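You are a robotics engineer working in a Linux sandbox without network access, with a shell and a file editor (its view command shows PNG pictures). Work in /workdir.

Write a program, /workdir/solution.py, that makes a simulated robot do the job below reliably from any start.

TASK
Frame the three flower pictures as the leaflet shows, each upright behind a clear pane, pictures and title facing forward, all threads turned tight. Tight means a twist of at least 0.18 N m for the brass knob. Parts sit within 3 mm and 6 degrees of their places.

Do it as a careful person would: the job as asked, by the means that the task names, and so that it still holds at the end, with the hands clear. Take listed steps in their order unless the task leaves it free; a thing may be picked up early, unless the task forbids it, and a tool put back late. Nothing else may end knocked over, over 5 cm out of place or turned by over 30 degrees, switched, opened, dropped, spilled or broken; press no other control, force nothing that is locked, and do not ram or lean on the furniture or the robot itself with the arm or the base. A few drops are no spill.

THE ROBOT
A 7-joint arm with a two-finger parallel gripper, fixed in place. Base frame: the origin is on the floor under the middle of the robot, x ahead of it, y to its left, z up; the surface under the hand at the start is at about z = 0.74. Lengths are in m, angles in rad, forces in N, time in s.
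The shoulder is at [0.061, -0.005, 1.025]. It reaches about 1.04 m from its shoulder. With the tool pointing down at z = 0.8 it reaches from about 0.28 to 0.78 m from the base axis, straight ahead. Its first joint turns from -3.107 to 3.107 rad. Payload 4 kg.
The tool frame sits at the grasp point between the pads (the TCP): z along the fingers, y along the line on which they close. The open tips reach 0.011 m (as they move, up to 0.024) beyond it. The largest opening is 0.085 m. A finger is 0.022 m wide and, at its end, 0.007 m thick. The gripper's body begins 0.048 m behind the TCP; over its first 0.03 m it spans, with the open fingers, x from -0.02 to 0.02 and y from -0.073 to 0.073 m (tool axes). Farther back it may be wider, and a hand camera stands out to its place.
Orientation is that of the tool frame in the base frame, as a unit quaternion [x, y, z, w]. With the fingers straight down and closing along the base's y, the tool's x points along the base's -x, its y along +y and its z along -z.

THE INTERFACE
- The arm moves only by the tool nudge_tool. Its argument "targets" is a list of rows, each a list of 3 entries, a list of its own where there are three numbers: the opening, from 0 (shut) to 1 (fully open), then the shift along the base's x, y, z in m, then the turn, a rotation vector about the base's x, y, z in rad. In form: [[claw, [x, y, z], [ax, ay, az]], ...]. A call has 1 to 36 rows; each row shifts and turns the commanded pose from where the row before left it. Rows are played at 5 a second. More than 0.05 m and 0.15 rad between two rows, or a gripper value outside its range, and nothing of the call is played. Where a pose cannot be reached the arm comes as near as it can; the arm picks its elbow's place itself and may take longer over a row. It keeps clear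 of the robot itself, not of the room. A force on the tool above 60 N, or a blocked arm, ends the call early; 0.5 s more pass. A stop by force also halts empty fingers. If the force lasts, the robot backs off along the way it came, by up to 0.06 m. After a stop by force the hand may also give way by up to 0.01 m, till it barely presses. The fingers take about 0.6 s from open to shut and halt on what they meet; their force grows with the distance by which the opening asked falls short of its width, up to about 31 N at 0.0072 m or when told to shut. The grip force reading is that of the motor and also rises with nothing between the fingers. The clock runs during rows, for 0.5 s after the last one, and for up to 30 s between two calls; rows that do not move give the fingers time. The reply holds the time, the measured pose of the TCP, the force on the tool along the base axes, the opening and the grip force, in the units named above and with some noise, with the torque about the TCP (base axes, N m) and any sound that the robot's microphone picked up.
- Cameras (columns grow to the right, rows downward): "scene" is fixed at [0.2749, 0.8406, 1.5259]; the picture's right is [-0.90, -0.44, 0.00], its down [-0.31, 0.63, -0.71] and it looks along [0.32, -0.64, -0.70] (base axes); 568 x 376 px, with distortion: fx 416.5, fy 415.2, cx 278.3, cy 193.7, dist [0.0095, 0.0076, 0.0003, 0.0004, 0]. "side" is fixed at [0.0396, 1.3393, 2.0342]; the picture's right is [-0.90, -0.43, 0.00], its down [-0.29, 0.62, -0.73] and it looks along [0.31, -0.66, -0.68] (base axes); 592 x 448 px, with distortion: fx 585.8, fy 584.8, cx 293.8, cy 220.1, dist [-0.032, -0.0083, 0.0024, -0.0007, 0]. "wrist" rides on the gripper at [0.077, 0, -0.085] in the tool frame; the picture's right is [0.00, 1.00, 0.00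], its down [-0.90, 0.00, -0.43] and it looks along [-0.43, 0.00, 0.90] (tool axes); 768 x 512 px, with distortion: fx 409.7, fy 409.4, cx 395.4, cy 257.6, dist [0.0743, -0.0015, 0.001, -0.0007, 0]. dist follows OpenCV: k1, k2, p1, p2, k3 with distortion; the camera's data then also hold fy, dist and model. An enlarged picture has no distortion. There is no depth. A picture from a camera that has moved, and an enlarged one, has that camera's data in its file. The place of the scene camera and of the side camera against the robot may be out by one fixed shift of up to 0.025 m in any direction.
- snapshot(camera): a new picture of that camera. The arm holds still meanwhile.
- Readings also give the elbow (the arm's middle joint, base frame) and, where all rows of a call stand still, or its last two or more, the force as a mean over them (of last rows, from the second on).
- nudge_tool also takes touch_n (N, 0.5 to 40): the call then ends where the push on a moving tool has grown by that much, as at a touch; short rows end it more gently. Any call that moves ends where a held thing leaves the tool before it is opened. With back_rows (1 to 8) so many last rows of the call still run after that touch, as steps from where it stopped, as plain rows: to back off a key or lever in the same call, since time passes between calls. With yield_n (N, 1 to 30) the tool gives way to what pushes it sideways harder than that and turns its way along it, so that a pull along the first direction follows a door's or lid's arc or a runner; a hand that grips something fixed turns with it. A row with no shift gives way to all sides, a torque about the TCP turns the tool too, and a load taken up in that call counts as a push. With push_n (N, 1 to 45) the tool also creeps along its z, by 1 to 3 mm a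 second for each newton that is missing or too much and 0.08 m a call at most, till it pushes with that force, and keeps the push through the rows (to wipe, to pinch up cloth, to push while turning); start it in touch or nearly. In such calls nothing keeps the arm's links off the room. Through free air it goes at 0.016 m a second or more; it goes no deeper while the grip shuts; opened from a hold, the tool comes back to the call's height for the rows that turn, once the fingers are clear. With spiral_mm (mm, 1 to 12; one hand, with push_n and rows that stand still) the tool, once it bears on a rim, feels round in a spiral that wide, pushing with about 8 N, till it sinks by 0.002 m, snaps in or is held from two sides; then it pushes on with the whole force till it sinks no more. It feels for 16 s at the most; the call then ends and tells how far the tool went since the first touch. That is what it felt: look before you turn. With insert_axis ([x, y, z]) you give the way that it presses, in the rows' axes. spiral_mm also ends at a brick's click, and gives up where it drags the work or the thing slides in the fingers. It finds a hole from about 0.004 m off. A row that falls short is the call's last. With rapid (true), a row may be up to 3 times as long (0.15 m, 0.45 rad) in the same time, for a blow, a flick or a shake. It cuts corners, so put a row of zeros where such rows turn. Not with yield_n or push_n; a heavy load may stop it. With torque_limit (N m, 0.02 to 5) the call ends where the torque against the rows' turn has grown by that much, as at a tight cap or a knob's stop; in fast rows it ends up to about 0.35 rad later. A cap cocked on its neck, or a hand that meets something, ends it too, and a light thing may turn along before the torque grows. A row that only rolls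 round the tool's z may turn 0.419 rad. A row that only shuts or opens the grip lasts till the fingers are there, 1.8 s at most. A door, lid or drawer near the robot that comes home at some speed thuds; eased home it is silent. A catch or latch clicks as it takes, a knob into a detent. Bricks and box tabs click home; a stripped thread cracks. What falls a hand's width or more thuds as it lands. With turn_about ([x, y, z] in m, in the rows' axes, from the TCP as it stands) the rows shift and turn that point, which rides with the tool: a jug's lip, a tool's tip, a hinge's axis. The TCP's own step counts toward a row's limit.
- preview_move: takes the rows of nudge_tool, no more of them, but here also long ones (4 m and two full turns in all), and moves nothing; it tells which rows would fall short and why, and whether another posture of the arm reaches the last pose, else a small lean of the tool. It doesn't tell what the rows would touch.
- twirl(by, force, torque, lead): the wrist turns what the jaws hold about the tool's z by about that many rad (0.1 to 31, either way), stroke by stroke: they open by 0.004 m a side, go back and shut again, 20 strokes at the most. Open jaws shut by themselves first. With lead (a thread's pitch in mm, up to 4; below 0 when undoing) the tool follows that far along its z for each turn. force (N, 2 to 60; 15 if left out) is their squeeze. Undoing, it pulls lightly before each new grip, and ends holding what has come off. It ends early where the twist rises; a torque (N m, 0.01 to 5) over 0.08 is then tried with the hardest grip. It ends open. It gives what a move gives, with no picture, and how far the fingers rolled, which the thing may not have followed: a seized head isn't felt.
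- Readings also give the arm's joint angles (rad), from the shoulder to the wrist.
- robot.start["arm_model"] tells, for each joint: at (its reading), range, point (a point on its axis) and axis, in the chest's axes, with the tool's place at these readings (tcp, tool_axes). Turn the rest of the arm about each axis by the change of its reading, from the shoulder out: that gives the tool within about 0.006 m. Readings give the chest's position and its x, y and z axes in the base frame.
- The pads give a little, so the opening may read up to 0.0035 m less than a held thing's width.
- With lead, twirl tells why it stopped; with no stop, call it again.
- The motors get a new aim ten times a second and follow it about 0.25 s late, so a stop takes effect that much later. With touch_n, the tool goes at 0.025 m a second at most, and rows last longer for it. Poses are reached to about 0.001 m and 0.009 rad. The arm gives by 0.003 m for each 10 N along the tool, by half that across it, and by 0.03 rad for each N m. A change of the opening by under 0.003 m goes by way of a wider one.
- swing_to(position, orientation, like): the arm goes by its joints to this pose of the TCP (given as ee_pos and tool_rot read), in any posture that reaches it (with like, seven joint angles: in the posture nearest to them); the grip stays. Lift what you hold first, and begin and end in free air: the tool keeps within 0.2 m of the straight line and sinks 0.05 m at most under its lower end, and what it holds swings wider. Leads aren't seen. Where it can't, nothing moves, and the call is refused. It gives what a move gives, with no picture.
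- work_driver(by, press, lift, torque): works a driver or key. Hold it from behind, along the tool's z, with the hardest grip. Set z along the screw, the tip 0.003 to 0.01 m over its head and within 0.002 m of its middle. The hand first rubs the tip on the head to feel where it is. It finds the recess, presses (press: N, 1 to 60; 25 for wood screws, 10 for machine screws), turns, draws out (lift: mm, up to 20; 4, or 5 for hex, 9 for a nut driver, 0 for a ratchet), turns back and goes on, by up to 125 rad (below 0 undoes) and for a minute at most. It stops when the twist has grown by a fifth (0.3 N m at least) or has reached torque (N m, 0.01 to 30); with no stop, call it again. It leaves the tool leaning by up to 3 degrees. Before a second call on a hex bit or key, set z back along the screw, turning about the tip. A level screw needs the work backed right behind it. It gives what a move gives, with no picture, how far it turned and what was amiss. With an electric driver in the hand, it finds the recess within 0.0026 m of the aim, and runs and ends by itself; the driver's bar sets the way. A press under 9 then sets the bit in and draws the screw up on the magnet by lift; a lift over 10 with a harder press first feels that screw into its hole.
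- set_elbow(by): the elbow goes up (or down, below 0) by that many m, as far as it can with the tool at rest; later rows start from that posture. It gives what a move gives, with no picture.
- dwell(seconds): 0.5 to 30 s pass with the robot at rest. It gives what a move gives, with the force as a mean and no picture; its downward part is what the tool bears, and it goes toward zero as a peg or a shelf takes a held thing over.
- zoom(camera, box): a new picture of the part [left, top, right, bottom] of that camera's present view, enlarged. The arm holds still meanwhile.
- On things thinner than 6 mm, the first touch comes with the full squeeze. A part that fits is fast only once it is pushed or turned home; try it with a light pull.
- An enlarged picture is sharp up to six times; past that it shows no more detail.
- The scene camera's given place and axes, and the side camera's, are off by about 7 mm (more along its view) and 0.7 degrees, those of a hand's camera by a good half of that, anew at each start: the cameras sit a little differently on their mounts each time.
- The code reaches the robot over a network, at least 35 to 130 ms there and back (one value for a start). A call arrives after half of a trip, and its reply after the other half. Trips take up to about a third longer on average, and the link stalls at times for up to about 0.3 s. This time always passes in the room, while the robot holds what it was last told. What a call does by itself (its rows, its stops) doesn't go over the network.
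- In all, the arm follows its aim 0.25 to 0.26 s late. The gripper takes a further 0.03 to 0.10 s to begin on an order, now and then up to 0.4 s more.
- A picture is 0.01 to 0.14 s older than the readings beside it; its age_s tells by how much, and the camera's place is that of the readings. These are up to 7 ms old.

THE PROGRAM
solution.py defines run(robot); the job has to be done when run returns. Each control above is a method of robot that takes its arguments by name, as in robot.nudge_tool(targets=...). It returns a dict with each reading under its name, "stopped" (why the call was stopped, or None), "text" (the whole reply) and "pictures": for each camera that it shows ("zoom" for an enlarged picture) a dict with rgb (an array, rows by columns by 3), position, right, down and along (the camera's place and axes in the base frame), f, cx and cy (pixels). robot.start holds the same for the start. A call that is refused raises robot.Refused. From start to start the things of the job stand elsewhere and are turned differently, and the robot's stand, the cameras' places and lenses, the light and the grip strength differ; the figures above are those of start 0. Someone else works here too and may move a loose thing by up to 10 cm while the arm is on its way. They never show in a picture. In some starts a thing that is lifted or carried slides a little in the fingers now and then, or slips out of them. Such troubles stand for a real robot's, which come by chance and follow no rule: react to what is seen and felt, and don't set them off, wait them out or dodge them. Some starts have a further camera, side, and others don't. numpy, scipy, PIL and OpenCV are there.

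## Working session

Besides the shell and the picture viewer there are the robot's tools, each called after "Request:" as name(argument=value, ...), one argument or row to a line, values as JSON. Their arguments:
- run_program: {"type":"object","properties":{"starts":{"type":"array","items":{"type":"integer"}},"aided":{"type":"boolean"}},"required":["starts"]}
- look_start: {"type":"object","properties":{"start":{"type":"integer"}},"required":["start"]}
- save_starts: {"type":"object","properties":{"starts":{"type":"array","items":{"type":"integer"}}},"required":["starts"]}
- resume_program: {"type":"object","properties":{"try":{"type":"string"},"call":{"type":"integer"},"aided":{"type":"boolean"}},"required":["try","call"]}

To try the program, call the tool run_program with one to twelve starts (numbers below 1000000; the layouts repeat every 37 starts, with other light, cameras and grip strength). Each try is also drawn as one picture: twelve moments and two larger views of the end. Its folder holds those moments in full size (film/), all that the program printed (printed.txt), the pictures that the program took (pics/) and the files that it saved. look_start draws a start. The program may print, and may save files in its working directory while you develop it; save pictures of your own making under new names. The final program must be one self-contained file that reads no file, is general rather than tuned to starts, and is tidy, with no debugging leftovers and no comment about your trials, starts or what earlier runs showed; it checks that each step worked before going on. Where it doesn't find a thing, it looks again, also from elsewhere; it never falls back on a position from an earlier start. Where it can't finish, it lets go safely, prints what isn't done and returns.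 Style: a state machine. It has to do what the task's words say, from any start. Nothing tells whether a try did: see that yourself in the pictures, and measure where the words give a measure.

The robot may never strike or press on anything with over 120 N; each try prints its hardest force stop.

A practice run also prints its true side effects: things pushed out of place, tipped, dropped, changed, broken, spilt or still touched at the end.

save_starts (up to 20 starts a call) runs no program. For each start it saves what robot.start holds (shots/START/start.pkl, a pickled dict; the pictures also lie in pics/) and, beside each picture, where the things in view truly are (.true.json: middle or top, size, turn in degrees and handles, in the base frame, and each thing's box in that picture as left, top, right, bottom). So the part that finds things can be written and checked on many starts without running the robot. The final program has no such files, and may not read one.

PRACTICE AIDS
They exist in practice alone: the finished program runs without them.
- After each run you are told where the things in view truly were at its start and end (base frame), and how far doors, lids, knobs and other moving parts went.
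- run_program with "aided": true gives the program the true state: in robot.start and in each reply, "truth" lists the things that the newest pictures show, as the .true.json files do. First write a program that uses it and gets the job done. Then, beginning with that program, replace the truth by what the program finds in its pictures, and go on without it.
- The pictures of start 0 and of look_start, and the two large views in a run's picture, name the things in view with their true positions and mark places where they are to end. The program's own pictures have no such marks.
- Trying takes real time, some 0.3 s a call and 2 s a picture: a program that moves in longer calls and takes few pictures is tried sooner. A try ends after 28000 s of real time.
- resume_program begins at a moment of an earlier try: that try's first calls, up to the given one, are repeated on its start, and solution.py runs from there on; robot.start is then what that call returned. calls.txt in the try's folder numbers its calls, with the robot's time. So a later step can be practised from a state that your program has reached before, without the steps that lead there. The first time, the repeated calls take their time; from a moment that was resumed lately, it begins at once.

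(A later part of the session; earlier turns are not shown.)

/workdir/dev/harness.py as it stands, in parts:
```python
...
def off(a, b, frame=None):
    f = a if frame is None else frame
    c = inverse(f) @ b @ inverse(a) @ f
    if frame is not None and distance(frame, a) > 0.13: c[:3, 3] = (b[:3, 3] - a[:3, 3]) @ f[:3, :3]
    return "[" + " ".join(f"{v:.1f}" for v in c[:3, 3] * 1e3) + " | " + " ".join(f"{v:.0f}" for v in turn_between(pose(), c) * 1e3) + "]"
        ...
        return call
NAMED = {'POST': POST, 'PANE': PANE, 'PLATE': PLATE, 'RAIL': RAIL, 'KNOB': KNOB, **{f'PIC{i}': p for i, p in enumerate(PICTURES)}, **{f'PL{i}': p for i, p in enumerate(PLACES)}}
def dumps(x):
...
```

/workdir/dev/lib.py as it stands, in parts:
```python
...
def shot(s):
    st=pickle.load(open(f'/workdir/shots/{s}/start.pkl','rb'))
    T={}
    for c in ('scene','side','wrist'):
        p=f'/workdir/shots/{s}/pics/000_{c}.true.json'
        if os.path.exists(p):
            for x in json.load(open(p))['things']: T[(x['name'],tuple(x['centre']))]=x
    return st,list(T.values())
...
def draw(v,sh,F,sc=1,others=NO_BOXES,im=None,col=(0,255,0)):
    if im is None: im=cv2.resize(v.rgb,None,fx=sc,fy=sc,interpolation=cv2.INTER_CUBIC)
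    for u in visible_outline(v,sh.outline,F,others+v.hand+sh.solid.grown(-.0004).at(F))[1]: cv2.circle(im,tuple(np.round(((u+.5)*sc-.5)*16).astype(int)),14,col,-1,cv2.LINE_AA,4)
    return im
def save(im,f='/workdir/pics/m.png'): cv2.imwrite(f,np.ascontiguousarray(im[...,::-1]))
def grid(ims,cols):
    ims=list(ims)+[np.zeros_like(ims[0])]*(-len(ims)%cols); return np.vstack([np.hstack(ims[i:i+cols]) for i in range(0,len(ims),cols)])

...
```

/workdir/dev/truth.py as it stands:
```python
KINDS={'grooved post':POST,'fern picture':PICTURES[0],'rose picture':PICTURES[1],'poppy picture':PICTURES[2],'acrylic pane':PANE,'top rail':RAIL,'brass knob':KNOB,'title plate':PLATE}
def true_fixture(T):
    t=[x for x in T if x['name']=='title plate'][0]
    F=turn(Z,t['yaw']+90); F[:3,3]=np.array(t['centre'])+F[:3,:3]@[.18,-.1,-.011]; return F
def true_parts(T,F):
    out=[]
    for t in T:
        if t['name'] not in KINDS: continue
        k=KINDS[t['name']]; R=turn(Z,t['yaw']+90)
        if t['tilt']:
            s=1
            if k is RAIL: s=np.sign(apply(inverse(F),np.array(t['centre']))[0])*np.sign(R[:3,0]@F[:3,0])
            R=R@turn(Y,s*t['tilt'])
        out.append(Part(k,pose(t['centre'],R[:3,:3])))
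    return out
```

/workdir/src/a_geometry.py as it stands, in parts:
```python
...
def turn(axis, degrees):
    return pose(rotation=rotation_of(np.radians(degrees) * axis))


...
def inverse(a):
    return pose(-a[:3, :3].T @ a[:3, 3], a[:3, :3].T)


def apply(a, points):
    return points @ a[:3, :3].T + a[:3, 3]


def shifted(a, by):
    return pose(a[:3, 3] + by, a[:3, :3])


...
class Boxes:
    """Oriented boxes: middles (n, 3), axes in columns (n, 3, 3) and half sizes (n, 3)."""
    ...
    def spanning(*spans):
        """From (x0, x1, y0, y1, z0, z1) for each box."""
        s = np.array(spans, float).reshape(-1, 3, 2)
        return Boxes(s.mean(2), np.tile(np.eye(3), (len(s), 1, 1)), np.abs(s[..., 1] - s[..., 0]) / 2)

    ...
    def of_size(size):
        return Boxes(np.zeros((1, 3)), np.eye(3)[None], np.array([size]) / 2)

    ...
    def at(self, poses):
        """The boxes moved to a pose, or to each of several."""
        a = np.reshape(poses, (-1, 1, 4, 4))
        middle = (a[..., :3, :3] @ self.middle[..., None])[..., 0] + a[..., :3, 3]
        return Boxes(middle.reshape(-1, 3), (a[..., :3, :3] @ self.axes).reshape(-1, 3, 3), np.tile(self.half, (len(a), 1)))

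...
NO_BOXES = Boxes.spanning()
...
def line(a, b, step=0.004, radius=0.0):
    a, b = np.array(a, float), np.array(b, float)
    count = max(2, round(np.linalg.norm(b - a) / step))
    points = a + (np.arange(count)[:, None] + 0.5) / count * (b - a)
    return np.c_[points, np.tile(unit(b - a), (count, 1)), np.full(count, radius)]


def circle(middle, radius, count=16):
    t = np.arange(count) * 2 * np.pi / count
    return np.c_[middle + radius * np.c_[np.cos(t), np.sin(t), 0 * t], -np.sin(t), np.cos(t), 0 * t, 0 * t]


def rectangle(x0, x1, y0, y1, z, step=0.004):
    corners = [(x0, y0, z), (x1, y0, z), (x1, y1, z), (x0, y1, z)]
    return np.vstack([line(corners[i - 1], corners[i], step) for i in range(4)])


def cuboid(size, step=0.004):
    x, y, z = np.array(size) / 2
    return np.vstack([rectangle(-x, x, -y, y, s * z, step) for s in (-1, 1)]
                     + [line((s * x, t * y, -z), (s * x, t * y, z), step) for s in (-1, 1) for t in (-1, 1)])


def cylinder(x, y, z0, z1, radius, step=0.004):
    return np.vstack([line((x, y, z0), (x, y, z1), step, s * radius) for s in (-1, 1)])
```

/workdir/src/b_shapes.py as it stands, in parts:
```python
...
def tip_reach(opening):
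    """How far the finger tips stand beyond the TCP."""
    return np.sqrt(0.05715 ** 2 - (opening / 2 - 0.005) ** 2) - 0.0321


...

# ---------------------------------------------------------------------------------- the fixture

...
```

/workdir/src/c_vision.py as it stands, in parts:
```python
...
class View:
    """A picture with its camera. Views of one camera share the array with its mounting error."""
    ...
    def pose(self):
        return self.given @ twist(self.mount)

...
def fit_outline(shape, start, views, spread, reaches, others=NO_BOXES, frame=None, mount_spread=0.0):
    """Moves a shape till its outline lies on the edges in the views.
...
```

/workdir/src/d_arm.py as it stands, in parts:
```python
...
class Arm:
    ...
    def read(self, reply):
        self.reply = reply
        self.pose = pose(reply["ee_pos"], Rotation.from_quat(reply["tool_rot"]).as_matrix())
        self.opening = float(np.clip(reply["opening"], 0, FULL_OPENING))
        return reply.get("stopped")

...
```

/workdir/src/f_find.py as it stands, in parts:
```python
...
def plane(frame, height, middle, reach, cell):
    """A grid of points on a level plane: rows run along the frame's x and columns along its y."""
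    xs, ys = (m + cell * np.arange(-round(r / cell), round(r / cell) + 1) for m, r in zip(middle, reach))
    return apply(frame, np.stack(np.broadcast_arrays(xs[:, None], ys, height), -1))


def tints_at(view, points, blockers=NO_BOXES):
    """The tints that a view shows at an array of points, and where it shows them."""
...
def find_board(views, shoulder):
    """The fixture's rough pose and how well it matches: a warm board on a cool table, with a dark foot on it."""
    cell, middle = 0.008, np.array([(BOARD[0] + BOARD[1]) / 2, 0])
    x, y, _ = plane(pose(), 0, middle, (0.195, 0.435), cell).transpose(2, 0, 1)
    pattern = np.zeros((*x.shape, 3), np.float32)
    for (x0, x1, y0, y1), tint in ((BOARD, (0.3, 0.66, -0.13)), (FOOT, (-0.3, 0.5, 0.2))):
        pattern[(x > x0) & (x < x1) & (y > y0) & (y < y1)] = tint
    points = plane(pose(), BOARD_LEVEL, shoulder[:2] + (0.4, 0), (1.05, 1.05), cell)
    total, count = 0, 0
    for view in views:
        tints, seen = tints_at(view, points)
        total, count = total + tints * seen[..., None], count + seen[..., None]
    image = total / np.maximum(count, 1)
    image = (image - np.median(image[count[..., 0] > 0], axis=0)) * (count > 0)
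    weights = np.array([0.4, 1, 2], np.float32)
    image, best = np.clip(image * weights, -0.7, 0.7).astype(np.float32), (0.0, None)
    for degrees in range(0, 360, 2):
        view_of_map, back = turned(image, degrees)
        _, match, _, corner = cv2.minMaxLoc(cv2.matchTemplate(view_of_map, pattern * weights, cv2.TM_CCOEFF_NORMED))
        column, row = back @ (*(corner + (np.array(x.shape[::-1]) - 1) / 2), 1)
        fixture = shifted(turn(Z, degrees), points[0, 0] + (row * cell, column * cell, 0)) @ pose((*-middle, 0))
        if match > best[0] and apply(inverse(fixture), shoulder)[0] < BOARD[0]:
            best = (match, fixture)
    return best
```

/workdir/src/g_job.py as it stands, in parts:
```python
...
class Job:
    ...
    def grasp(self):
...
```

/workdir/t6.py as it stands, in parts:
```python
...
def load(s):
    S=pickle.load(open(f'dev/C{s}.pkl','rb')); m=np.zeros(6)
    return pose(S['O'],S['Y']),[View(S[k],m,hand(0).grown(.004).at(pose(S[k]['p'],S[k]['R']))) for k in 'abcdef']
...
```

View /workdir/pics/m.png

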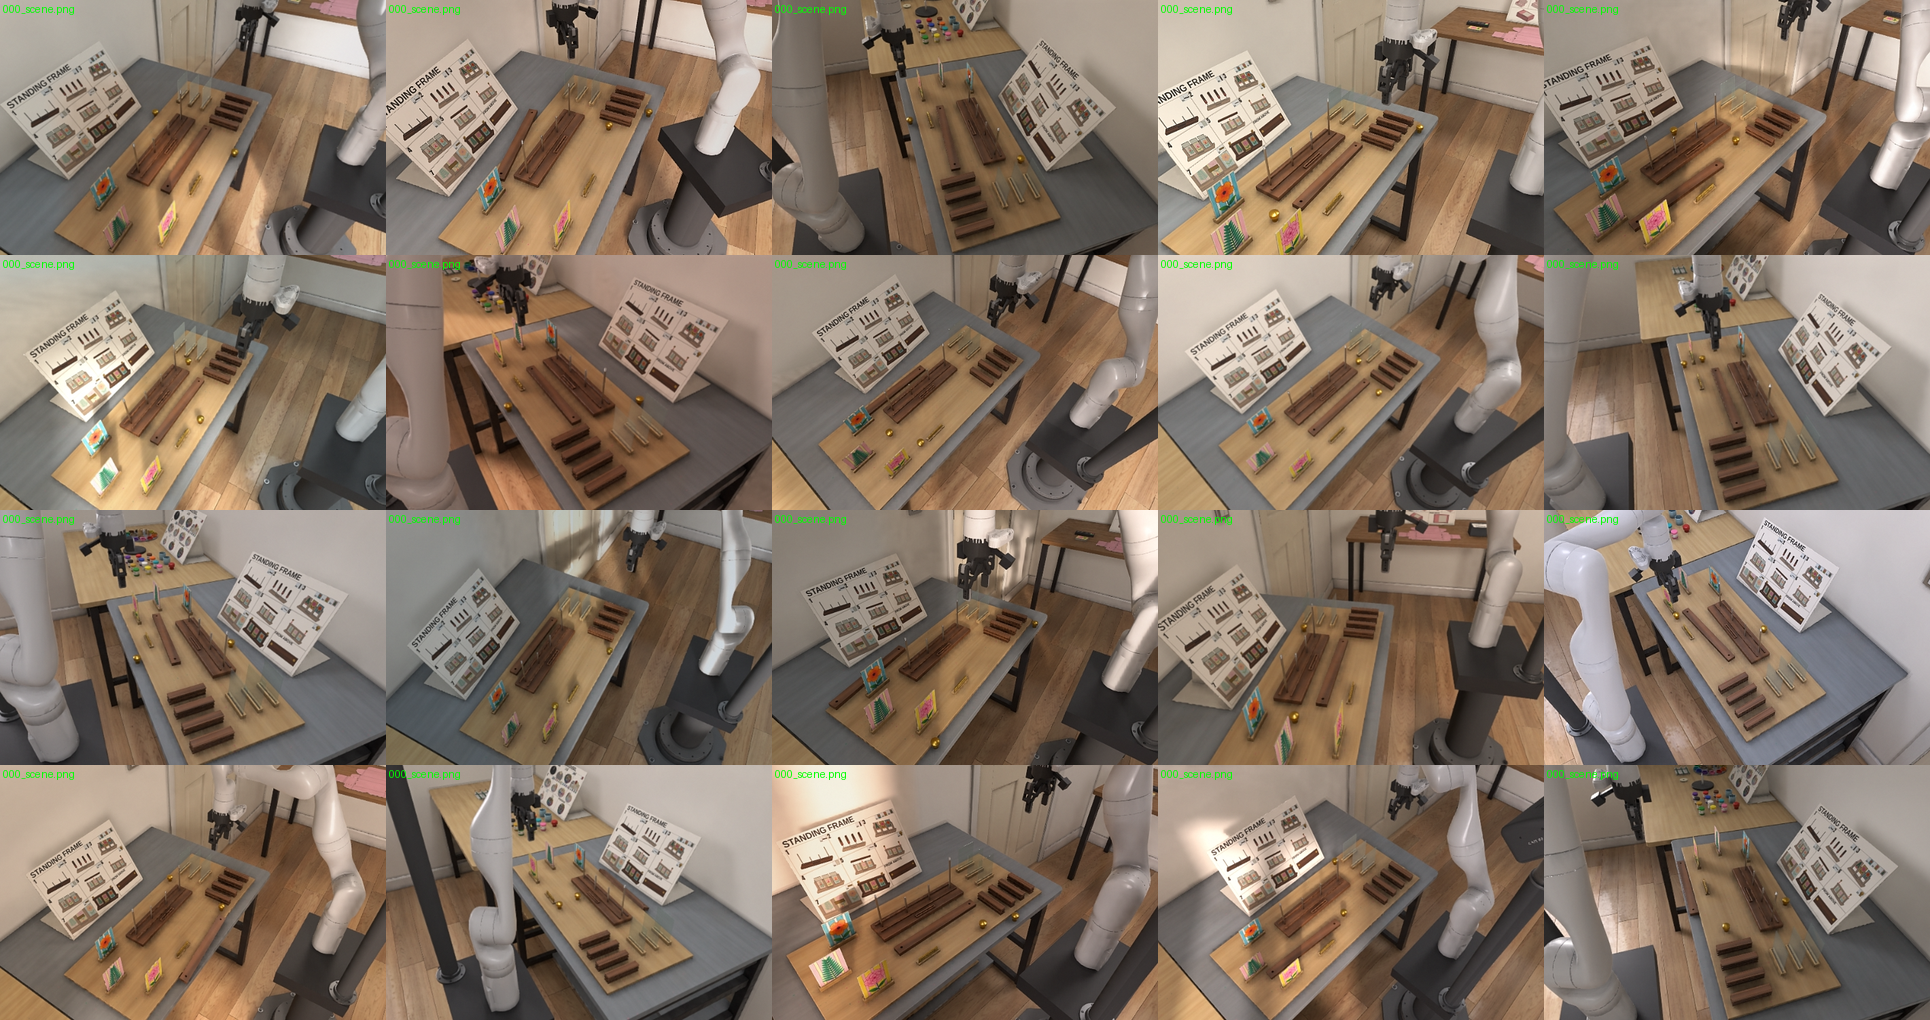

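```bash
cd /workdir && mkdir -p old && cp -r src old/src_v1 && cp -r dev old/dev_v1 && mv t[0-9]*.py old/ && python - <<'E'
s=open('src/b_shapes.py').read()
head=s[:s.index('# ---------------------------------------------------------------------------------- the fixture')]
rest='''# ---------------------------------------------------------------------------------- board, foot and leaflet

@dataclass(eq=False)
class Shape:
    outline: np.ndarray
    solid: Boxes


def stand_spans(stands, half_length, height):
    return [(x - 0.008, x + 0.008, y - half_length, y + half_length, 0, height) for x, y in stands]


def tops(spans):
    return np.vstack([rectangle(*span[:4], span[5]) for span in spans])


BOARD_SPAN = (-0.230, 0.110, -0.410, 0.410)
TABLE_LEVEL = -0.012
GROUND = Boxes.spanning((-0.8, 0.8, -1, 1, -0.1, TABLE_LEVEL), (*BOARD_SPAN, TABLE_LEVEL, 0))
TALL_STANDS = [(-0.18, 0.27), (-0.07, 0.34), (0.04, 0.26), (-0.04, -0.29), (0.015, -0.29), (0.07, -0.29)]
LOW_STANDS = [(-0.18, 0.10)]
STAND_SPANS = stand_spans(TALL_STANDS, 0.045, 0.014) + stand_spans(LOW_STANDS, 0.040, 0.007)
STANDS = Boxes.spanning(*STAND_SPANS)
BOARD_EDGE = rectangle(*BOARD_SPAN, -0.0003, 0.01)
BOARD = Shape(np.vstack([BOARD_EDGE, tops(STAND_SPANS)]), NO_BOXES)

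FOOT_SPAN = (-0.0498, 0.0338, -0.1695, 0.1695)
ROD_Y, ROD_TOP, PIN_Y, PIN_TOP, ROD_RADIUS = 0.144, 0.158, 0.048, 0.090, 0.003
RODS = [(s * y, top) for s in (-1, 1) for y, top in ((ROD_Y, ROD_TOP), (PIN_Y, PIN_TOP))]
SLOT_X = -0.038
RIB_SPANS = [(s * 0.0157, s * 0.020, -0.16, 0.16, 0.02, 0.0257) for s in (-1, 1)] \\
    + [(SLOT_X - 0.006, SLOT_X + 0.006, -0.04, 0.04, 0.02, 0.026)]
FOOT_BODY = Boxes.spanning((*FOOT_SPAN, 0, 0.02), *RIB_SPANS,
                           *[(-ROD_RADIUS, ROD_RADIUS, y - ROD_RADIUS, y + ROD_RADIUS, 0, top) for y, top in RODS])
PLAIN_FOOT = Shape(np.vstack([rectangle(*FOOT_SPAN, 0.019)]
                             + [cylinder(0, y, 0.03, top - 0.01, ROD_RADIUS) for y, top in RODS]),
                   Boxes.spanning((*FOOT_SPAN, 0, 0.0188)))
FOOT = Shape(np.vstack([PLAIN_FOOT.outline, tops(RIB_SPANS)]
                       + [circle(np.array([0, y, top]), 0.002, 8) for y, top in RODS]), PLAIN_FOOT.solid)
PLAIN_FIXTURE = Shape(np.vstack([PLAIN_FOOT.outline, BOARD_EDGE]), FOOT.solid)
FIXTURE = Shape(np.vstack([FOOT.outline, BOARD.outline]), FOOT.solid)

LEAFLET_SPAN = (0.0, 0.297, -0.21, 0.21)    # x runs up the page from the middle of its lower edge
LEAFLET_LEAN = pose((0, 0, -0.005)) @ turn(Y, -60)
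LEAFLET = Shape(rectangle(*LEAFLET_SPAN, 0, 0.01), Boxes.spanning((*LEAFLET_SPAN, -0.1, -0.001)))


# ---------------------------------------------------------------------------------- the parts

HALF_TURNS = [pose(), turn(Z, 180), turn(Y, 180), turn(X, 180)]


@dataclass(eq=False)
class Grasp:
    tool: np.ndarray        # the tool's pose in the part's frame
    width: float
    tilt: float             # degrees between the fingers and the part's down, above 0 with the camera on top
    cost: float


@dataclass(eq=False)
class Kind(Shape):
    name: str
    stuff: str
    size: np.ndarray
    grasps: list
    tilts: tuple            # pairs of tilt and cost for setting the part in; low where the camera sees its lower end
    alike: list             # the turns that leave the part as it is
    lies: list              # the turns in which it can lie on the board, the first as it is put down
    stands: list = ()       # where on the board it can stand in a slot instead
    fall: float = 0.0       # how far it may slide into its place when let go

    def tilt_cost(self, grasp):
        return np.interp(grasp.tilt, *zip(*self.tilts), left=np.inf, right=np.inf)

    @property
    def lower_end(self):
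        return -self.size[2] / 2 * Z


def grasps_across(closing, width, points, depths=((0.007, 0.0), (0.003, 0.5))):
    """Grasps all round a closing axis: the pads reach by each depth beyond each point. Both come with a cost."""
    grasps = []
    for degrees, side in itertools.product(range(-180, 180, 5), (1, -1)):
        rotation = turn(side * closing, degrees)[:3, :3] @ np.column_stack([np.cross(Z, side * closing),
                                                                            side * closing, -Z])
        tilt = round(np.degrees(np.arctan2(rotation[2, 0], -rotation[2, 2])))
        for (point, cost), (depth, extra) in itertools.product(points, depths):
            tool = pose(point - (tip_reach(width) - depth) * rotation[:, 2], rotation)
            grasps.append(Grasp(tool, width, tilt, cost + extra))
    return grasps


def block(name, stuff, size, marks=(), **fields):
    return Kind(np.vstack([cuboid(size, 0.003), *marks]), Boxes.of_size(size), name, stuff, np.array(size), **fields)


def sheet(name, stuff, width, height, **fields):
    """A thin upright part, held by its side edges near the top."""
    ends = (1, -1) if len(fields["alike"]) > 1 else (1,)
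    points = [(end * (height / 2 - down) * Z, cost) for end in ends
              for down, cost in ((0.005, 0), (0.001, 0.4), (-0.002, 0.9))]
    return block(name, stuff, (0.003, width, height), grasps=grasps_across(Y, width, points, ((0.007, 0.0),)),
                 lies=[turn(Y, 90)], **fields)


def knob():
    head, neck = 0.0126, 0.0075
    outline = np.vstack([circle(0.015 * Z, 0.006, 12), circle(0.0115 * Z, head, 24), circle(0.0025 * Z, head, 24),
                         circle(-0.015 * Z, neck), cylinder(0, 0, 0.0025, 0.0115, head, 0.003),
                         cylinder(0, 0, -0.015, -0.002, neck, 0.003)])
    spokes = Boxes.spanning(*[(-0.92 * r, 0.92 * r, -0.38 * r, 0.38 * r, z0, z1)
                              for r, z0, z1 in ((head, 0.0025, 0.0115), (neck, -0.015, 0.0145))])
    spins = [turn(Z, degrees) for degrees in range(0, 360, 30)]
    grasps = [Grasp(spin @ g.tool, g.width, g.tilt, g.cost) for spin in spins[:6]
              for g in grasps_across(Y, 0.025, [(0.006 * Z, 0)])]
    return Kind(outline, spokes.at([turn(Z, degrees) for degrees in (0, 45, 90, 135)]), "knob", "brass",
                np.array([0.025, 0.025, 0.030]), grasps, tilts=((-20, 1.5), (-10, 0.3), (0, 0), (10, 0.3), (20, 1.5)),
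                alike=spins, lies=[pose(), turn(Y, 72)])


POST_POINTS = [(z * Z, cost) for z, cost in ((0.042, 0), (0.02, 0.3), (0, 0.5), (-0.02, 0.3), (-0.042, 0))]
POST = block("post", "walnut", (0.028, 0.022, 0.114), alike=HALF_TURNS, lies=[pose(), turn(Y, 90), turn(X, 90)],
             grasps=grasps_across(Y, 0.022, POST_POINTS) + grasps_across(X, 0.028, POST_POINTS),
             tilts=((-50, 1.5), (-20, 0.7), (0, 0.2), (15, 0.2), (25, 0.8), (45, 0.8), (55, 0), (65, 0), (75, 0.8), (90, 2)),
             marks=[line((s * 0.014, y, -0.054), (s * 0.014, y, 0.054)) for s in (-1, 1) for y in (-0.007, 0.007)]
             + [circle(s * 0.057 * Z, 0.0035) for s in (-1, 1)])
TALL_SHEET = dict(width=0.081, height=0.112, stands=TALL_STANDS, fall=0.055,
                  tilts=((-45, 1.2), (-15, 0.6), (0, 0.4), (15, 0.2), (25, 0.2), (35, 1.5), (50, 1.5), (55, 0.2), (60, 0), (70, 0.8)))
FERN, ROSE, POPPY = (sheet(f"{name} picture", "card", alike=[pose()], **TALL_SHEET) for name in ("fern", "rose", "poppy"))
PANE = sheet("pane", "acrylic", alike=HALF_TURNS, **TALL_SHEET)
PLATE = sheet("title plate", "brass", 0.070, 0.022, alike=[pose()], stands=LOW_STANDS,
              tilts=((25, 2), (45, 0.5), (55, 0), (65, 0), (75, 1)))
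RAIL = block("top rail", "walnut", (0.032, 0.324, 0.014), alike=HALF_TURNS[:2], lies=[pose()],
             grasps=grasps_across(X, 0.032, [((0, y, 0.003), 12 * abs(y)) for y in (0, -0.03, 0.03, -0.06, 0.06)],
                                  ((0.006, 0.0), (0.002, 0.2), (-0.002, 0.4), (-0.005, 1.0))),
             tilts=((-45, 3), (30, 3), (45, 1.5), (55, 0)),
             marks=[circle(np.array([0, s * ROD_Y, 0.007]), 0.0043) for s in (-1, 1)])
KNOB = knob()

# The pictures' fronts: warmth and purple against the board, from top to bottom, at the sides and in the middle.
FRONTS = {FERN: (((-0.05, -0.45), (-0.05, -0.55), (-0.15, -0.45), (-0.05, -0.15)),
                 ((0.25, -0.45), (0.05, -0.65), (-0.05, -0.45), (0.15, 0.05))),
          ROSE: (((0.35, 0.25), (0.35, 0.05), (0.35, 0.15), (0.45, 0.25)),
                 ((-0.25, 0.15), (0.05, 0.90), (-0.45, -0.05), (-0.40, -0.55))),
          POPPY: (((-0.45, 0.20), (0.20, 1.10), (-0.60, 0.10), (-0.65, -0.75)),
                  ((-0.25, -0.25), (-0.25, 0.40), (-0.35, -0.35), (-0.25, -0.45)))}


@dataclass(eq=False)
class Place:
    """Where a part goes, in the foot's frame; entry is how far above it the part begins to engage."""
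    kind: Kind
    pose: np.ndarray
    entry: float


BAYS = (0.096, 0.0, -0.096)     # from the viewer's left
PLACES = ([Place(POST, pose((0, y, 0.077)), top - 0.02) for y, top in sorted(RODS, reverse=True)]
          + [Place(kind, pose((0.0065, y, 0.076)), 0.114) for kind, y in zip((FERN, ROSE, POPPY), BAYS)]
          + [Place(PANE, pose((-0.0065, y, 0.076)), 0.114) for y in BAYS]
          + [Place(RAIL, pose((0, 0, 0.141)), ROD_TOP - 0.134)]
          + [Place(KNOB, pose((0, s * ROD_Y, 0.163)), ROD_TOP - 0.148) for s in (1, -1)]
          + [Place(PLATE, pose((SLOT_X, 0, 0.031)), 0.006)])


'''
open('src/b_shapes.py','w').write(head+rest)
E
sed -i 's/PICTURES\[0\]/FERN/; s/PICTURES\[1\]/ROSE/; s/PICTURES\[2\]/POPPY/' dev/truth.py
sed -i 's/enumerate(PICTURES)/enumerate((FERN, ROSE, POPPY))/' dev/harness.py
sed -i 's/BOARD\[/BOARD_SPAN[/g; s/((BOARD, (0.3/((BOARD_SPAN, (0.3/; s/(FOOT, (-0.3/(FOOT_SPAN, (-0.3/' src/f_find.py
cat > t1.py <<'E'
exec(open('dev/lib.py').read())
def find_leaflet(view, board):
    x0, x1, y0, y1 = LEAFLET_SPAN
    inner, outer = (np.vstack([np.linspace((a, c, 0), (b, d, 0), 14) for a, b, c, d in
                               ((x0 + 0.02, x1 - 0.02, y0 - by, y0 - by), (x0 + 0.02, x1 - 0.02, y1 + by, y1 + by),
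                                (x0 - by, x0 - by, y0 + 0.02, y1 - 0.02), (x1 + by, x1 + by, y0 + 0.02, y1 - 0.02))]) for by in (-0.006, 0.007))
    shifts = plane(pose(), 0, (0.22, 0), (0.12, 0.25), 0.006).reshape(-1, 1, 3)
    best = (-np.inf, None)
    for degrees in range(-30, 31, 2):
        lean = turn(Z, degrees) @ LEAFLET_LEAN
        (a, sa), (b, sb) = (tints_at(view, apply(board, apply(lean, rim) + shifts)) for rim in (inner, outer))
        score = (np.clip(a[..., 0] - b[..., 0], -0.3, 0.3) * (sa & sb)).mean(1)
        if score.max() > best[0]: best = (score.max(), board @ shifted(lean, shifts[score.argmax(), 0]))
    return best
ims=[]
for s in range(20):
    st,T=shot(s); F=true_fixture(T); v=View(st['pictures']['scene'],np.zeros(6))
    m,G=find_board([v],np.array([.061,0,1.025]))
    G,sh=fit_outline(PLAIN_FIXTURE,G,[v],[0.02]*3+[0.01,0.01,0.03],[0.012,0.008,0.006,0.004,0.003])
    t=time.time(); sc,L=find_leaflet(v,G); l=inverse(G)@L
    print(s,round(m,2),round(sh,2),off(F,G),'leaflet',round(sc,2),l[:3,3],np.degrees(np.arctan2(-l[0,1],l[1,1])).round(),round(time.time()-t,1))
    ims.append(draw(v,LEAFLET,L,im=draw(v,FIXTURE,G,col=(255,0,255))))
save(cv2.resize(grid(ims,5),None,fx=.68,fy=.68,interpolation=cv2.INTER_AREA))
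E
python t1.py
```

```text
0 0.49 0.93 [0.4 -5.6 20.2 | -3 -3 -8] leaflet 0.19 [ 0.202  0.048 -0.005] -2.0 4.9
1 0.55 0.93 [3.5 -5.8 6.9 | -1 1 6] leaflet 0.19 [ 0.184  0.09  -0.005] 4.0 3.8
2 0.64 0.91 [-7.2 2.3 19.5 | 6 5 3] leaflet 0.2 [ 0.154 -0.036 -0.005] 2.0 5.1
3 0.47 0.94 [0.2 15.9 8.2 | 5 -1 1] leaflet 0.17 [ 0.154  0.06  -0.005] 4.0 4.6
4 0.44 0.81 [6.7 16.8 23.5 | 4 -7 5] leaflet 0.17 [ 0.178  0.054 -0.005] 2.0 4.5
5 0.52 0.91 [-20.2 -5.3 26.5 | -10 8 -7] leaflet 0.21 [ 0.16   0.    -0.005] -2.0 4.4
6 0.61 0.95 [-18.7 8.2 -0.9 | 2 6 18] leaflet 0.19 [ 0.22  -0.03  -0.005] -0.0 4.3
7 0.58 0.91 [0.1 3.8 19.5 | -5 -0 1] leaflet 0.18 [ 0.184 -0.042 -0.005] 4.0 6.0
8 0.62 0.94 [-5.7 5.4 13.9 | 10 -1 -3] leaflet 0.21 [ 0.184  0.072 -0.005] 6.0 6.1
9 0.67 0.9 [-19.0 -11.9 9.5 | -7 4 -1] leaflet 0.19 [ 0.208  0.03  -0.005] -2.0 8.4
10 0.64 0.94 [-10.2 -9.8 2.7 | 1 9 3] leaflet 0.17 [ 0.172 -0.036 -0.005] 8.0 6.8
11 0.64 0.91 [10.0 -0.7 11.9 | 1 -0 -3] leaflet 0.23 [ 0.184  0.096 -0.005] 4.0 4.7
12 0.54 0.87 [-5.0 9.0 2.6 | 8 1 -13] leaflet 0.17 [ 0.202  0.036 -0.005] -4.0 4.1
13 0.57 0.94 [-0.7 3.1 4.0 | 4 5 11] leaflet 0.21 [ 0.142 -0.    -0.005] -2.0 5.2
14 0.65 0.93 [13.4 -9.2 11.3 | -2 -2 -13] leaflet 0.18 [ 0.19   0.078 -0.005] 6.0 3.9
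15 0.59 0.91 [10.8 -5.4 11.8 | -2 -2 12] leaflet 0.22 [ 0.202  0.072 -0.005] -0.0 4.7
16 0.63 0.96 [-6.7 10.9 -13.7 | -1 7 7] leaflet 0.17 [ 0.184  0.072 -0.005] 6.0 4.9
17 0.5 0.97 [13.1 3.3 14.9 | 14 -8 -7] leaflet 0.2 [ 0.166  0.066 -0.005] 2.0 4.7
18 0.6 0.89 [16.2 21.1 8.6 | 12 -7 6] leaflet 0.19 [ 0.148  0.    -0.005] -0.0 4.3
19 0.59 0.87 [-15.9 2.1 16.7 | 9 7 13] leaflet 0.21 [ 0.172 -0.024 -0.005] 2.0 4.1
```

View /workdir/pics/m.png

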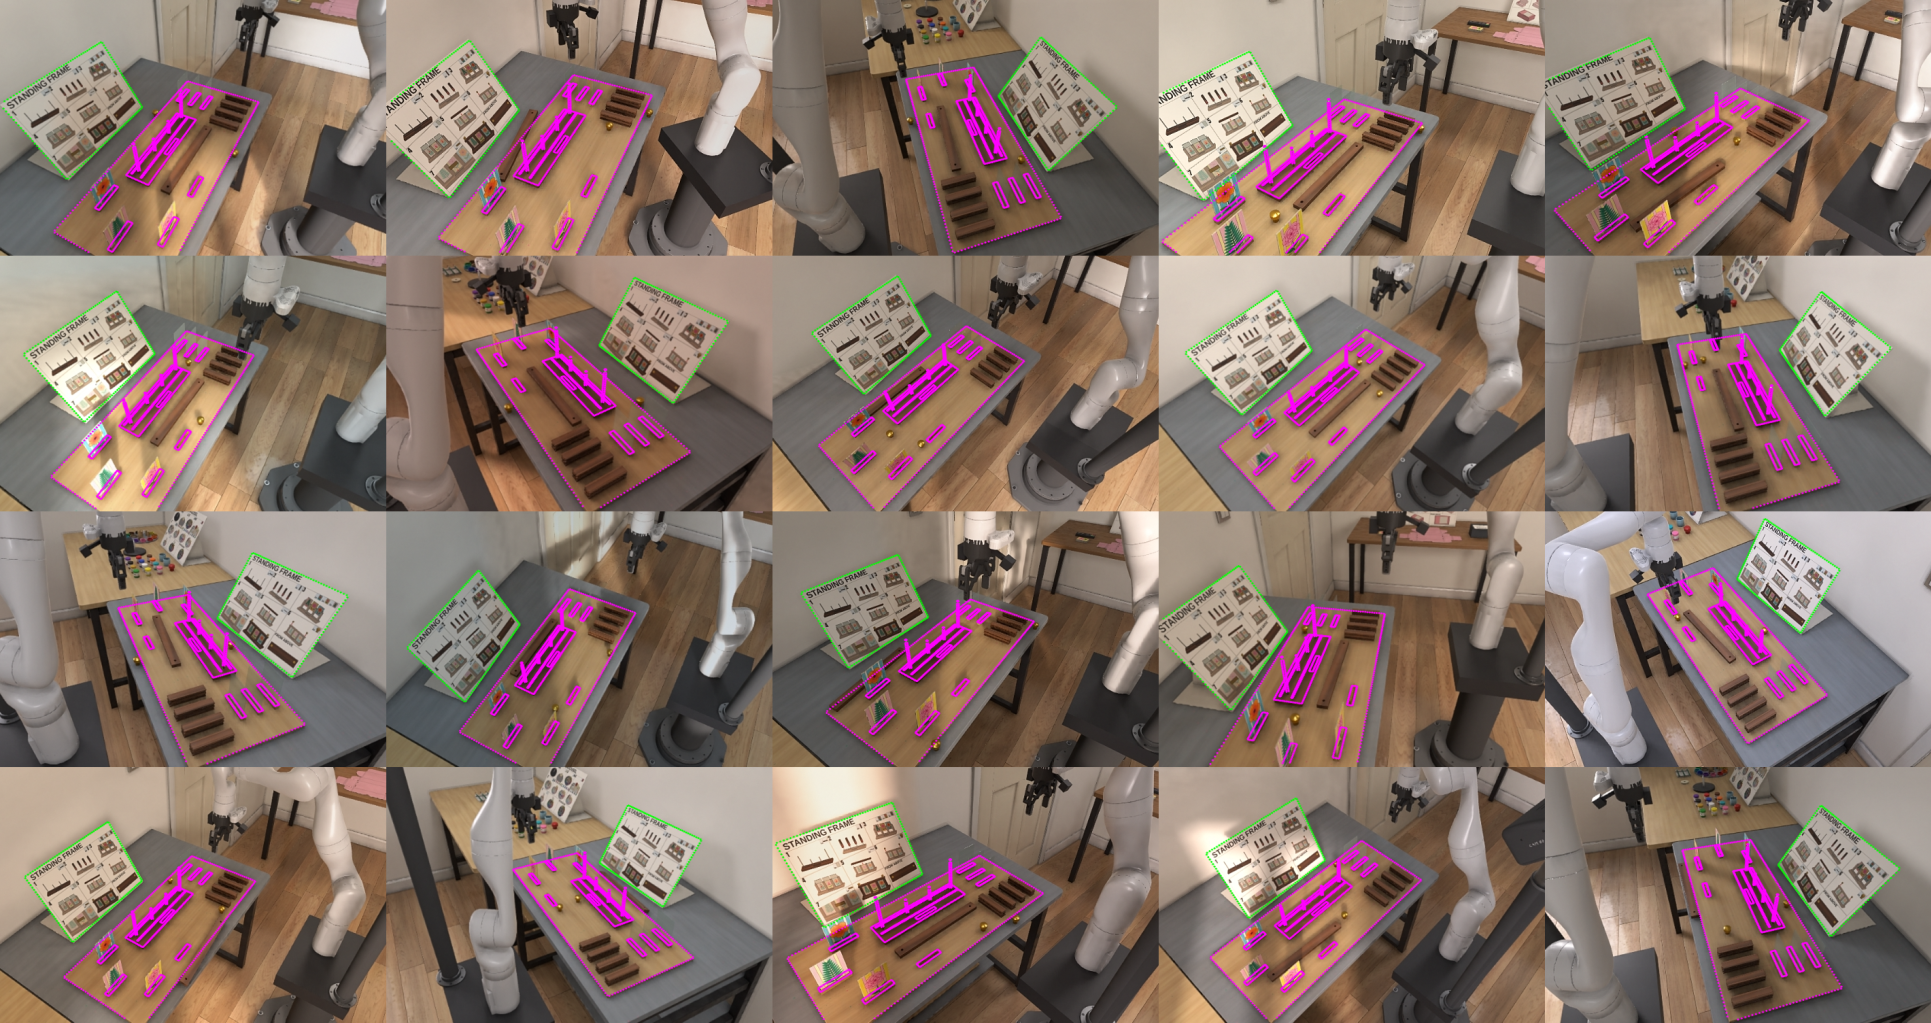

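```bash
cd /workdir && grep -E "fwd|back|shut|open|twirl|touch" runs/012_start5/printed.txt | cut -c1-230 | head -50; grep -iE "joint angles|torque" runs/012_start5/calls.txt | head -3; python - <<'E'
exec(open('dev/lib.py').read())
import io,pickle
d=pickle.load(open('runs/012_start5/dev.pkl','rb'))
for c in d['log'][-12:-6]: print(c[0],c[1],{k:v for k,v in c[2].items() if k!='targets'},repr(c[3]['text'][:500]))
E
```

```text
#30 t37 touch head [ 0.2 -0.   6.8] F [1.2, 0.3, 0.4] T [0.01, -0.01, -0.01] o 0.0257 42.200 [ 0.44  1.01 -0.27  0.6   0.25  1.28 -0.07] stopped in row 8: the force on the tool changed by as much a
#32 t38 shut head [ 0.  -0.1  6.6] F [0.5, 0.3, -0.4] T [-0.01, 0.02, -0.02] o 0.0259 4.500 [ 0.44  1.01 -0.27  0.6   0.25  1.28 -0.07] 
#33 t40 fwd0 head [-0.2  0.5  6.5] F [-0.5, 0.7, -0.2] T [-0.1, 0.1, -0.01] o 0.0273 12.600 [ 0.66  1.01  0.54  0.63 -0.49  1.31 -0.99] 
#34 t42 fwd0 head [0.6 0.6 6.4] F [-0.7, 1.9, 0.1] T [0.05, -0.06, -0.05] o 0.0270 11.800 [ 0.72  1.04  0.77  0.64 -0.7   1.34 -2.09] 
#35 t43 open head [ 0.  -0.3  6.6] F [0.1, 0.1, -0.1] T [-0.01, 0.03, 0.02] o 0.0380 0.000 [ 0.72  1.03  0.76  0.65 -0.7   1.34 -2.08] 
#37 t44 back0 head [ 0.4 -0.2  6.8] F [-0.4, 0.3, -0.9] T [-0.01, -0.01, 0.01] o 0.0380 0.100 [ 0.5   1.   -0.04  0.61  0.03  1.27 -1.2 ] 
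#38 t46 back0 head [-0.1 -0.3  7.4] F [0.0, -0.2, -0.3] T [0.04, 0.01, 0.01] o 0.0380 0.100 [ 0.32  1.09 -0.82  0.58  0.77  1.37 -0.3 ] 
#39 t48 back0 head [-0.4  0.   6.4] F [1.0, 0.2, -0.1] T [0.04, 0.01, 0.0] o 0.0380 0.000 [ 0.31  1.11 -0.94  0.59  0.88  1.39  0.78] 
#40 t50 back0 head [ 0.6 -0.5  7. ] F [-0.1, -0.2, -0.1] T [-0.05, 0.0, -0.02] o 0.0380 0.100 [ 0.3   1.15 -1.07  0.56  1.    1.44  1.89] 
#42 t52 shut head [0.2 0.1 6.3] F [-0.1, -0.4, -0.3] T [0.0, 0.04, 0.01] o 0.0272 10.800 [ 0.3   1.15 -1.07  0.56  1.    1.44  1.89] 
#43 t53 fwd1 head [ 0.2 -0.1  5.8] F [1.1, 0.8, -0.1] T [-0.03, -0.03, 0.01] o 0.0272 10.900 [ 0.42  1.03 -0.35  0.58  0.32  1.3   0.99] 
#44 t55 fwd1 head [ 0.2 -0.1  5.4] F [0.2, 0.6, -0.1] T [0.03, 0.0, -0.01] o 0.0260 7.900 [ 0.63  1.01  0.44  0.62 -0.41  1.3   0.16] 
#45 t56 fwd1 head [ 0.7 -0.4  6.5] F [1.7, 0.1, 0.9] T [0.0, -0.05, 0.01] o 0.0271 11.500 [ 0.7   1.04  0.75  0.62 -0.68  1.36 -0.83] 
#46 t58 fwd1 head [ 0.1 -0.4  6. ] F [-0.8, 0.0, -0.7] T [-0.02, -0.09, -0.03] o 0.0271 11.500 [ 0.74  1.06  0.9   0.64 -0.82  1.38 -1.86] 
#47 t59 open head [ 0.1 -0.3  6. ] F [-0.5, 0.7, 0.5] T [-0.03, -0.02, 0.01] o 0.0383 0.000 [ 0.74  1.06  0.9   0.65 -0.82  1.38 -1.86] 
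#49 t64 back1 head [ 0.5 -0.6  6.2] F [-0.1, -1.3, 0.1] T [0.0, 0.02, -0.03] o 0.0383 0.100 [ 0.34  1.08 -0.74  0.58  0.7   1.35  1.92] 
#51 t66 shut head [0.7 0.3 4.9] F [1.4, 0.8, 0.2] T [0.04, 0.0, -0.03] o 0.0271 8.100 [ 0.34  1.08 -0.74  0.58  0.7   1.35  1.92] 
#52 t68 fwd2 head [0.4 0.2 4.5] F [0.1, 0.0, 0.0] T [0.01, 0.0, -0.04] o 0.0271 12.000 [ 0.38  1.07 -0.58  0.56  0.55  1.35  0.89] 
#53 t70 fwd2 head [0.2 0.3 4.4] F [-0.2, 0.0, 0.1] T [-0.02, 0.0, 0.01] o 0.0257 7.800 [ 0.4   1.03 -0.42  0.59  0.39  1.3  -0.14] 
#54 t72 fwd2 head [0.3 0.4 4.5] F [1.0, 0.6, 0.6] T [-0.12, 0.06, -0.04] o 0.0271 12.200 [ 0.45  1.01 -0.24  0.61  0.22  1.27 -1.18] 
#55 t74 fwd2 head [0.4 0.6 4.4] F [-0.7, -0.1, 0.1] T [-0.02, 0.0, 0.0] o 0.0271 11.400 [ 0.5   0.99 -0.05  0.64  0.05  1.24 -2.2 ] 
#56 t76 open head [ 0.2 -0.1  5. ] F [-0.1, -0.1, 0.8] T [0.02, 0.01, -0.01] o 0.0383 0.100 [ 0.5   0.98 -0.05  0.65  0.05  1.24 -2.2 ] 
#58 t81 back2 head [-0.  -0.3  5.2] F [0.1, 0.2, 0.2] T [-0.04, 0.01, 0.02] o 0.0383 0.100 [ 0.31  1.12 -0.94  0.58  0.89  1.4   2.15] 
#60 t82 shut head [1.1 0.1 4.8] F [0.3, -1.0, 1.5] T [0.02, 0.01, 0.02] o 0.0272 8.000 [ 0.32  1.12 -0.94  0.58  0.89  1.4   2.15] 
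#61 t91 fwd3 head [0.3 0.6 3.8] F [-2.5, -0.4, 1.1] T [0.01, -0.01, -0.02] o 0.0272 11.700 [ 0.76  1.06  0.94  0.68 -0.86  1.36 -1.85] 
#62 t93 open head [0.4 0.6 4.2] F [0.1, 0.0, 0.1] T [0.01, -0.03, 0.01] o 0.0382 0.200 [ 0.76  1.06  0.93  0.67 -0.86  1.36 -1.85] 
#64 t98 back3 head [ 0.1 -0.3  4. ] F [0.3, 0.8, -1.1] T [-0.01, 0.01, -0.01] o 0.0382 0.000 [ 0.35  1.08 -0.73  0.58  0.7   1.35  1.9 ] 
#66 t99 shut head [0.1 0.3 4. ] F [0.8, 1.8, 0.7] T [0.05, -0.04, 0.01] o 0.0268 8.300 [ 0.35  1.08 -0.73  0.59  0.69  1.35  1.9 ] 
#67 t108 fwd4 head [0.4 0.4 3.2] F [-1.8, -0.9, -0.7] T [0.03, -0.04, -0.03] o 0.0268 11.600 [ 0.74  1.05  0.85  0.67 -0.77  1.34 -1.92] 
#68 t110 open head [0.3 0.5 4.1] F [0.8, 0.2, -0.1] T [0.01, -0.04, -0.01] o 0.0384 0.100 [ 0.74  1.05  0.85  0.67 -0.77  1.34 -1.93] 
#70 t115 back4 head [ 0.1 -0.4  3.3] F [-0.6, -1.0, 0.5] T [-0.01, 0.01, 0.04] o 0.0384 0.100 [ 0.32  1.1  -0.86  0.59  0.81  1.37  1.9 ] 
#72 t194 twirl head [0.9 1.3 5. ] F [0.1, -0.4, -0.2] T [0.03, 0.02, -0.02] o 0.0397 0.000 [ 0.53  1.    0.04  0.59 -0.03  1.29 -1.13] 
64 nudge_tool {} "time: 97.5\nee_pos: [0.711, 0.367, 0.941]\ntool_rot: [0.253, 0.959, 0.086, 0.095]\nwrist_force: [0.3, 0.8, -1.1]\ntorque: [-0.01, 0.01, -0.01]\nopening: 0.0382\ngrasp_force: 0.0\njoint angles: [0.346, 1.08, -0.731, 0.585, 0.695, 1.353, 1.895]\nelbow: [0.4115, 0.1181, 1.2273]\njoints allow a turn about the tool's z of: [5.236, -1.222]\nchest position: [-0.0001, 0.0001, 1.0249]\nchest axes: [[1.0, 0.0, 0.0], [0.0, 1.0, 0.0], [0.0, 0.0, 1.0]]"
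65 nudge_tool {} "time: 98.3\nee_pos: [0.7109, 0.367, 0.9406]\ntool_rot: [0.253, 0.959, 0.086, 0.095]\nwrist_force: [0.3, -0.7, 0.7]\ntorque: [-0.02, 0.0, -0.03]\nopening: 0.0382\ngrasp_force: 0.0\njoint angles: [0.346, 1.08, -0.73, 0.586, 0.693, 1.353, 1.895]\nelbow: [0.4067, 0.1182, 1.2265]\njoints allow a turn about the tool's z of: [5.236, -1.222]\nchest position: [-0.0001, 0.0001, 1.0249]\nchest axes: [[1.0, 0.0, 0.0], [0.0, 1.0, 0.0], [0.0, 0.0, 1.0]]"
66 nudge_tool {} "time: 99.4\nee_pos: [0.711, 0.3676, 0.941]\ntool_rot: [0.253, 0.959, 0.087, 0.095]\nwrist_force: [0.8, 1.8, 0.7]\nmean force: [0.66, 0.88, 0.48]\ntorque: [0.05, -0.04, 0.01]\nopening: 0.0268\ngrasp_force: 8.3\njoint angles: [0.347, 1.079, -0.73, 0.586, 0.693, 1.351, 1.895]\nelbow: [0.4067, 0.1182, 1.2265]\njoints allow a turn about the tool's z of: [5.236, -1.222]\nchest position: [-0.0001, 0.0001, 1.0249]\nchest axes: [[1.0, 0.0, 0.0], [0.0, 1.0, 0.0], [0.0, 0.0, 1.0]]"
67 nudge_tool {'torque_limit': 0.08} "time: 108.4\nee_pos: [0.7112, 0.3674, 0.9402]\ntool_rot: [-0.664, 0.735, -0.033, 0.132]\nwrist_force: [-1.8, -0.9, -0.7]\ntorque: [0.03, -0.04, -0.03]\nopening: 0.0268\ngrasp_force: 11.6\njoint angles: [0.744, 1.047, 0.848, 0.67, -0.77, 1.34, -1.925]\nelbow: [0.336, 0.2442, 1.2294]\njoints allow a turn about the tool's z of: [1.222, -5.236]\nchest position: [-0.0001, 0.0001, 1.0249]\nchest axes: [[1.0, 0.0, 0.0], [0.0, 1.0, 0.0], [0.0, 0.0, 1.0]]"
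68 nudge_tool {} "time: 110.3\nee_pos: [0.7111, 0.3675, 0.9411]\ntool_rot: [-0.664, 0.735, -0.033, 0.132]\nwrist_force: [0.8, 0.2, -0.1]\nmean force: [-0.27, -0.21, -0.28]\ntorque: [0.01, -0.04, -0.01]\nopening: 0.0384\ngrasp_force: 0.1\njoint angles: [0.744, 1.047, 0.848, 0.667, -0.77, 1.344, -1.927]\nelbow: [0.336, 0.2442, 1.2294]\njoints allow a turn about the tool's z of: [1.222, -5.236]\nchest position: [-0.0001, 0.0001, 1.0249]\nchest axes: [[1.0, 0.0, 0.0], [0.0, 1.0, 0.0], [0.0, 0.0, 1.0]]"
69 snapshot {'camera': 'wrist'} 'taken'
```

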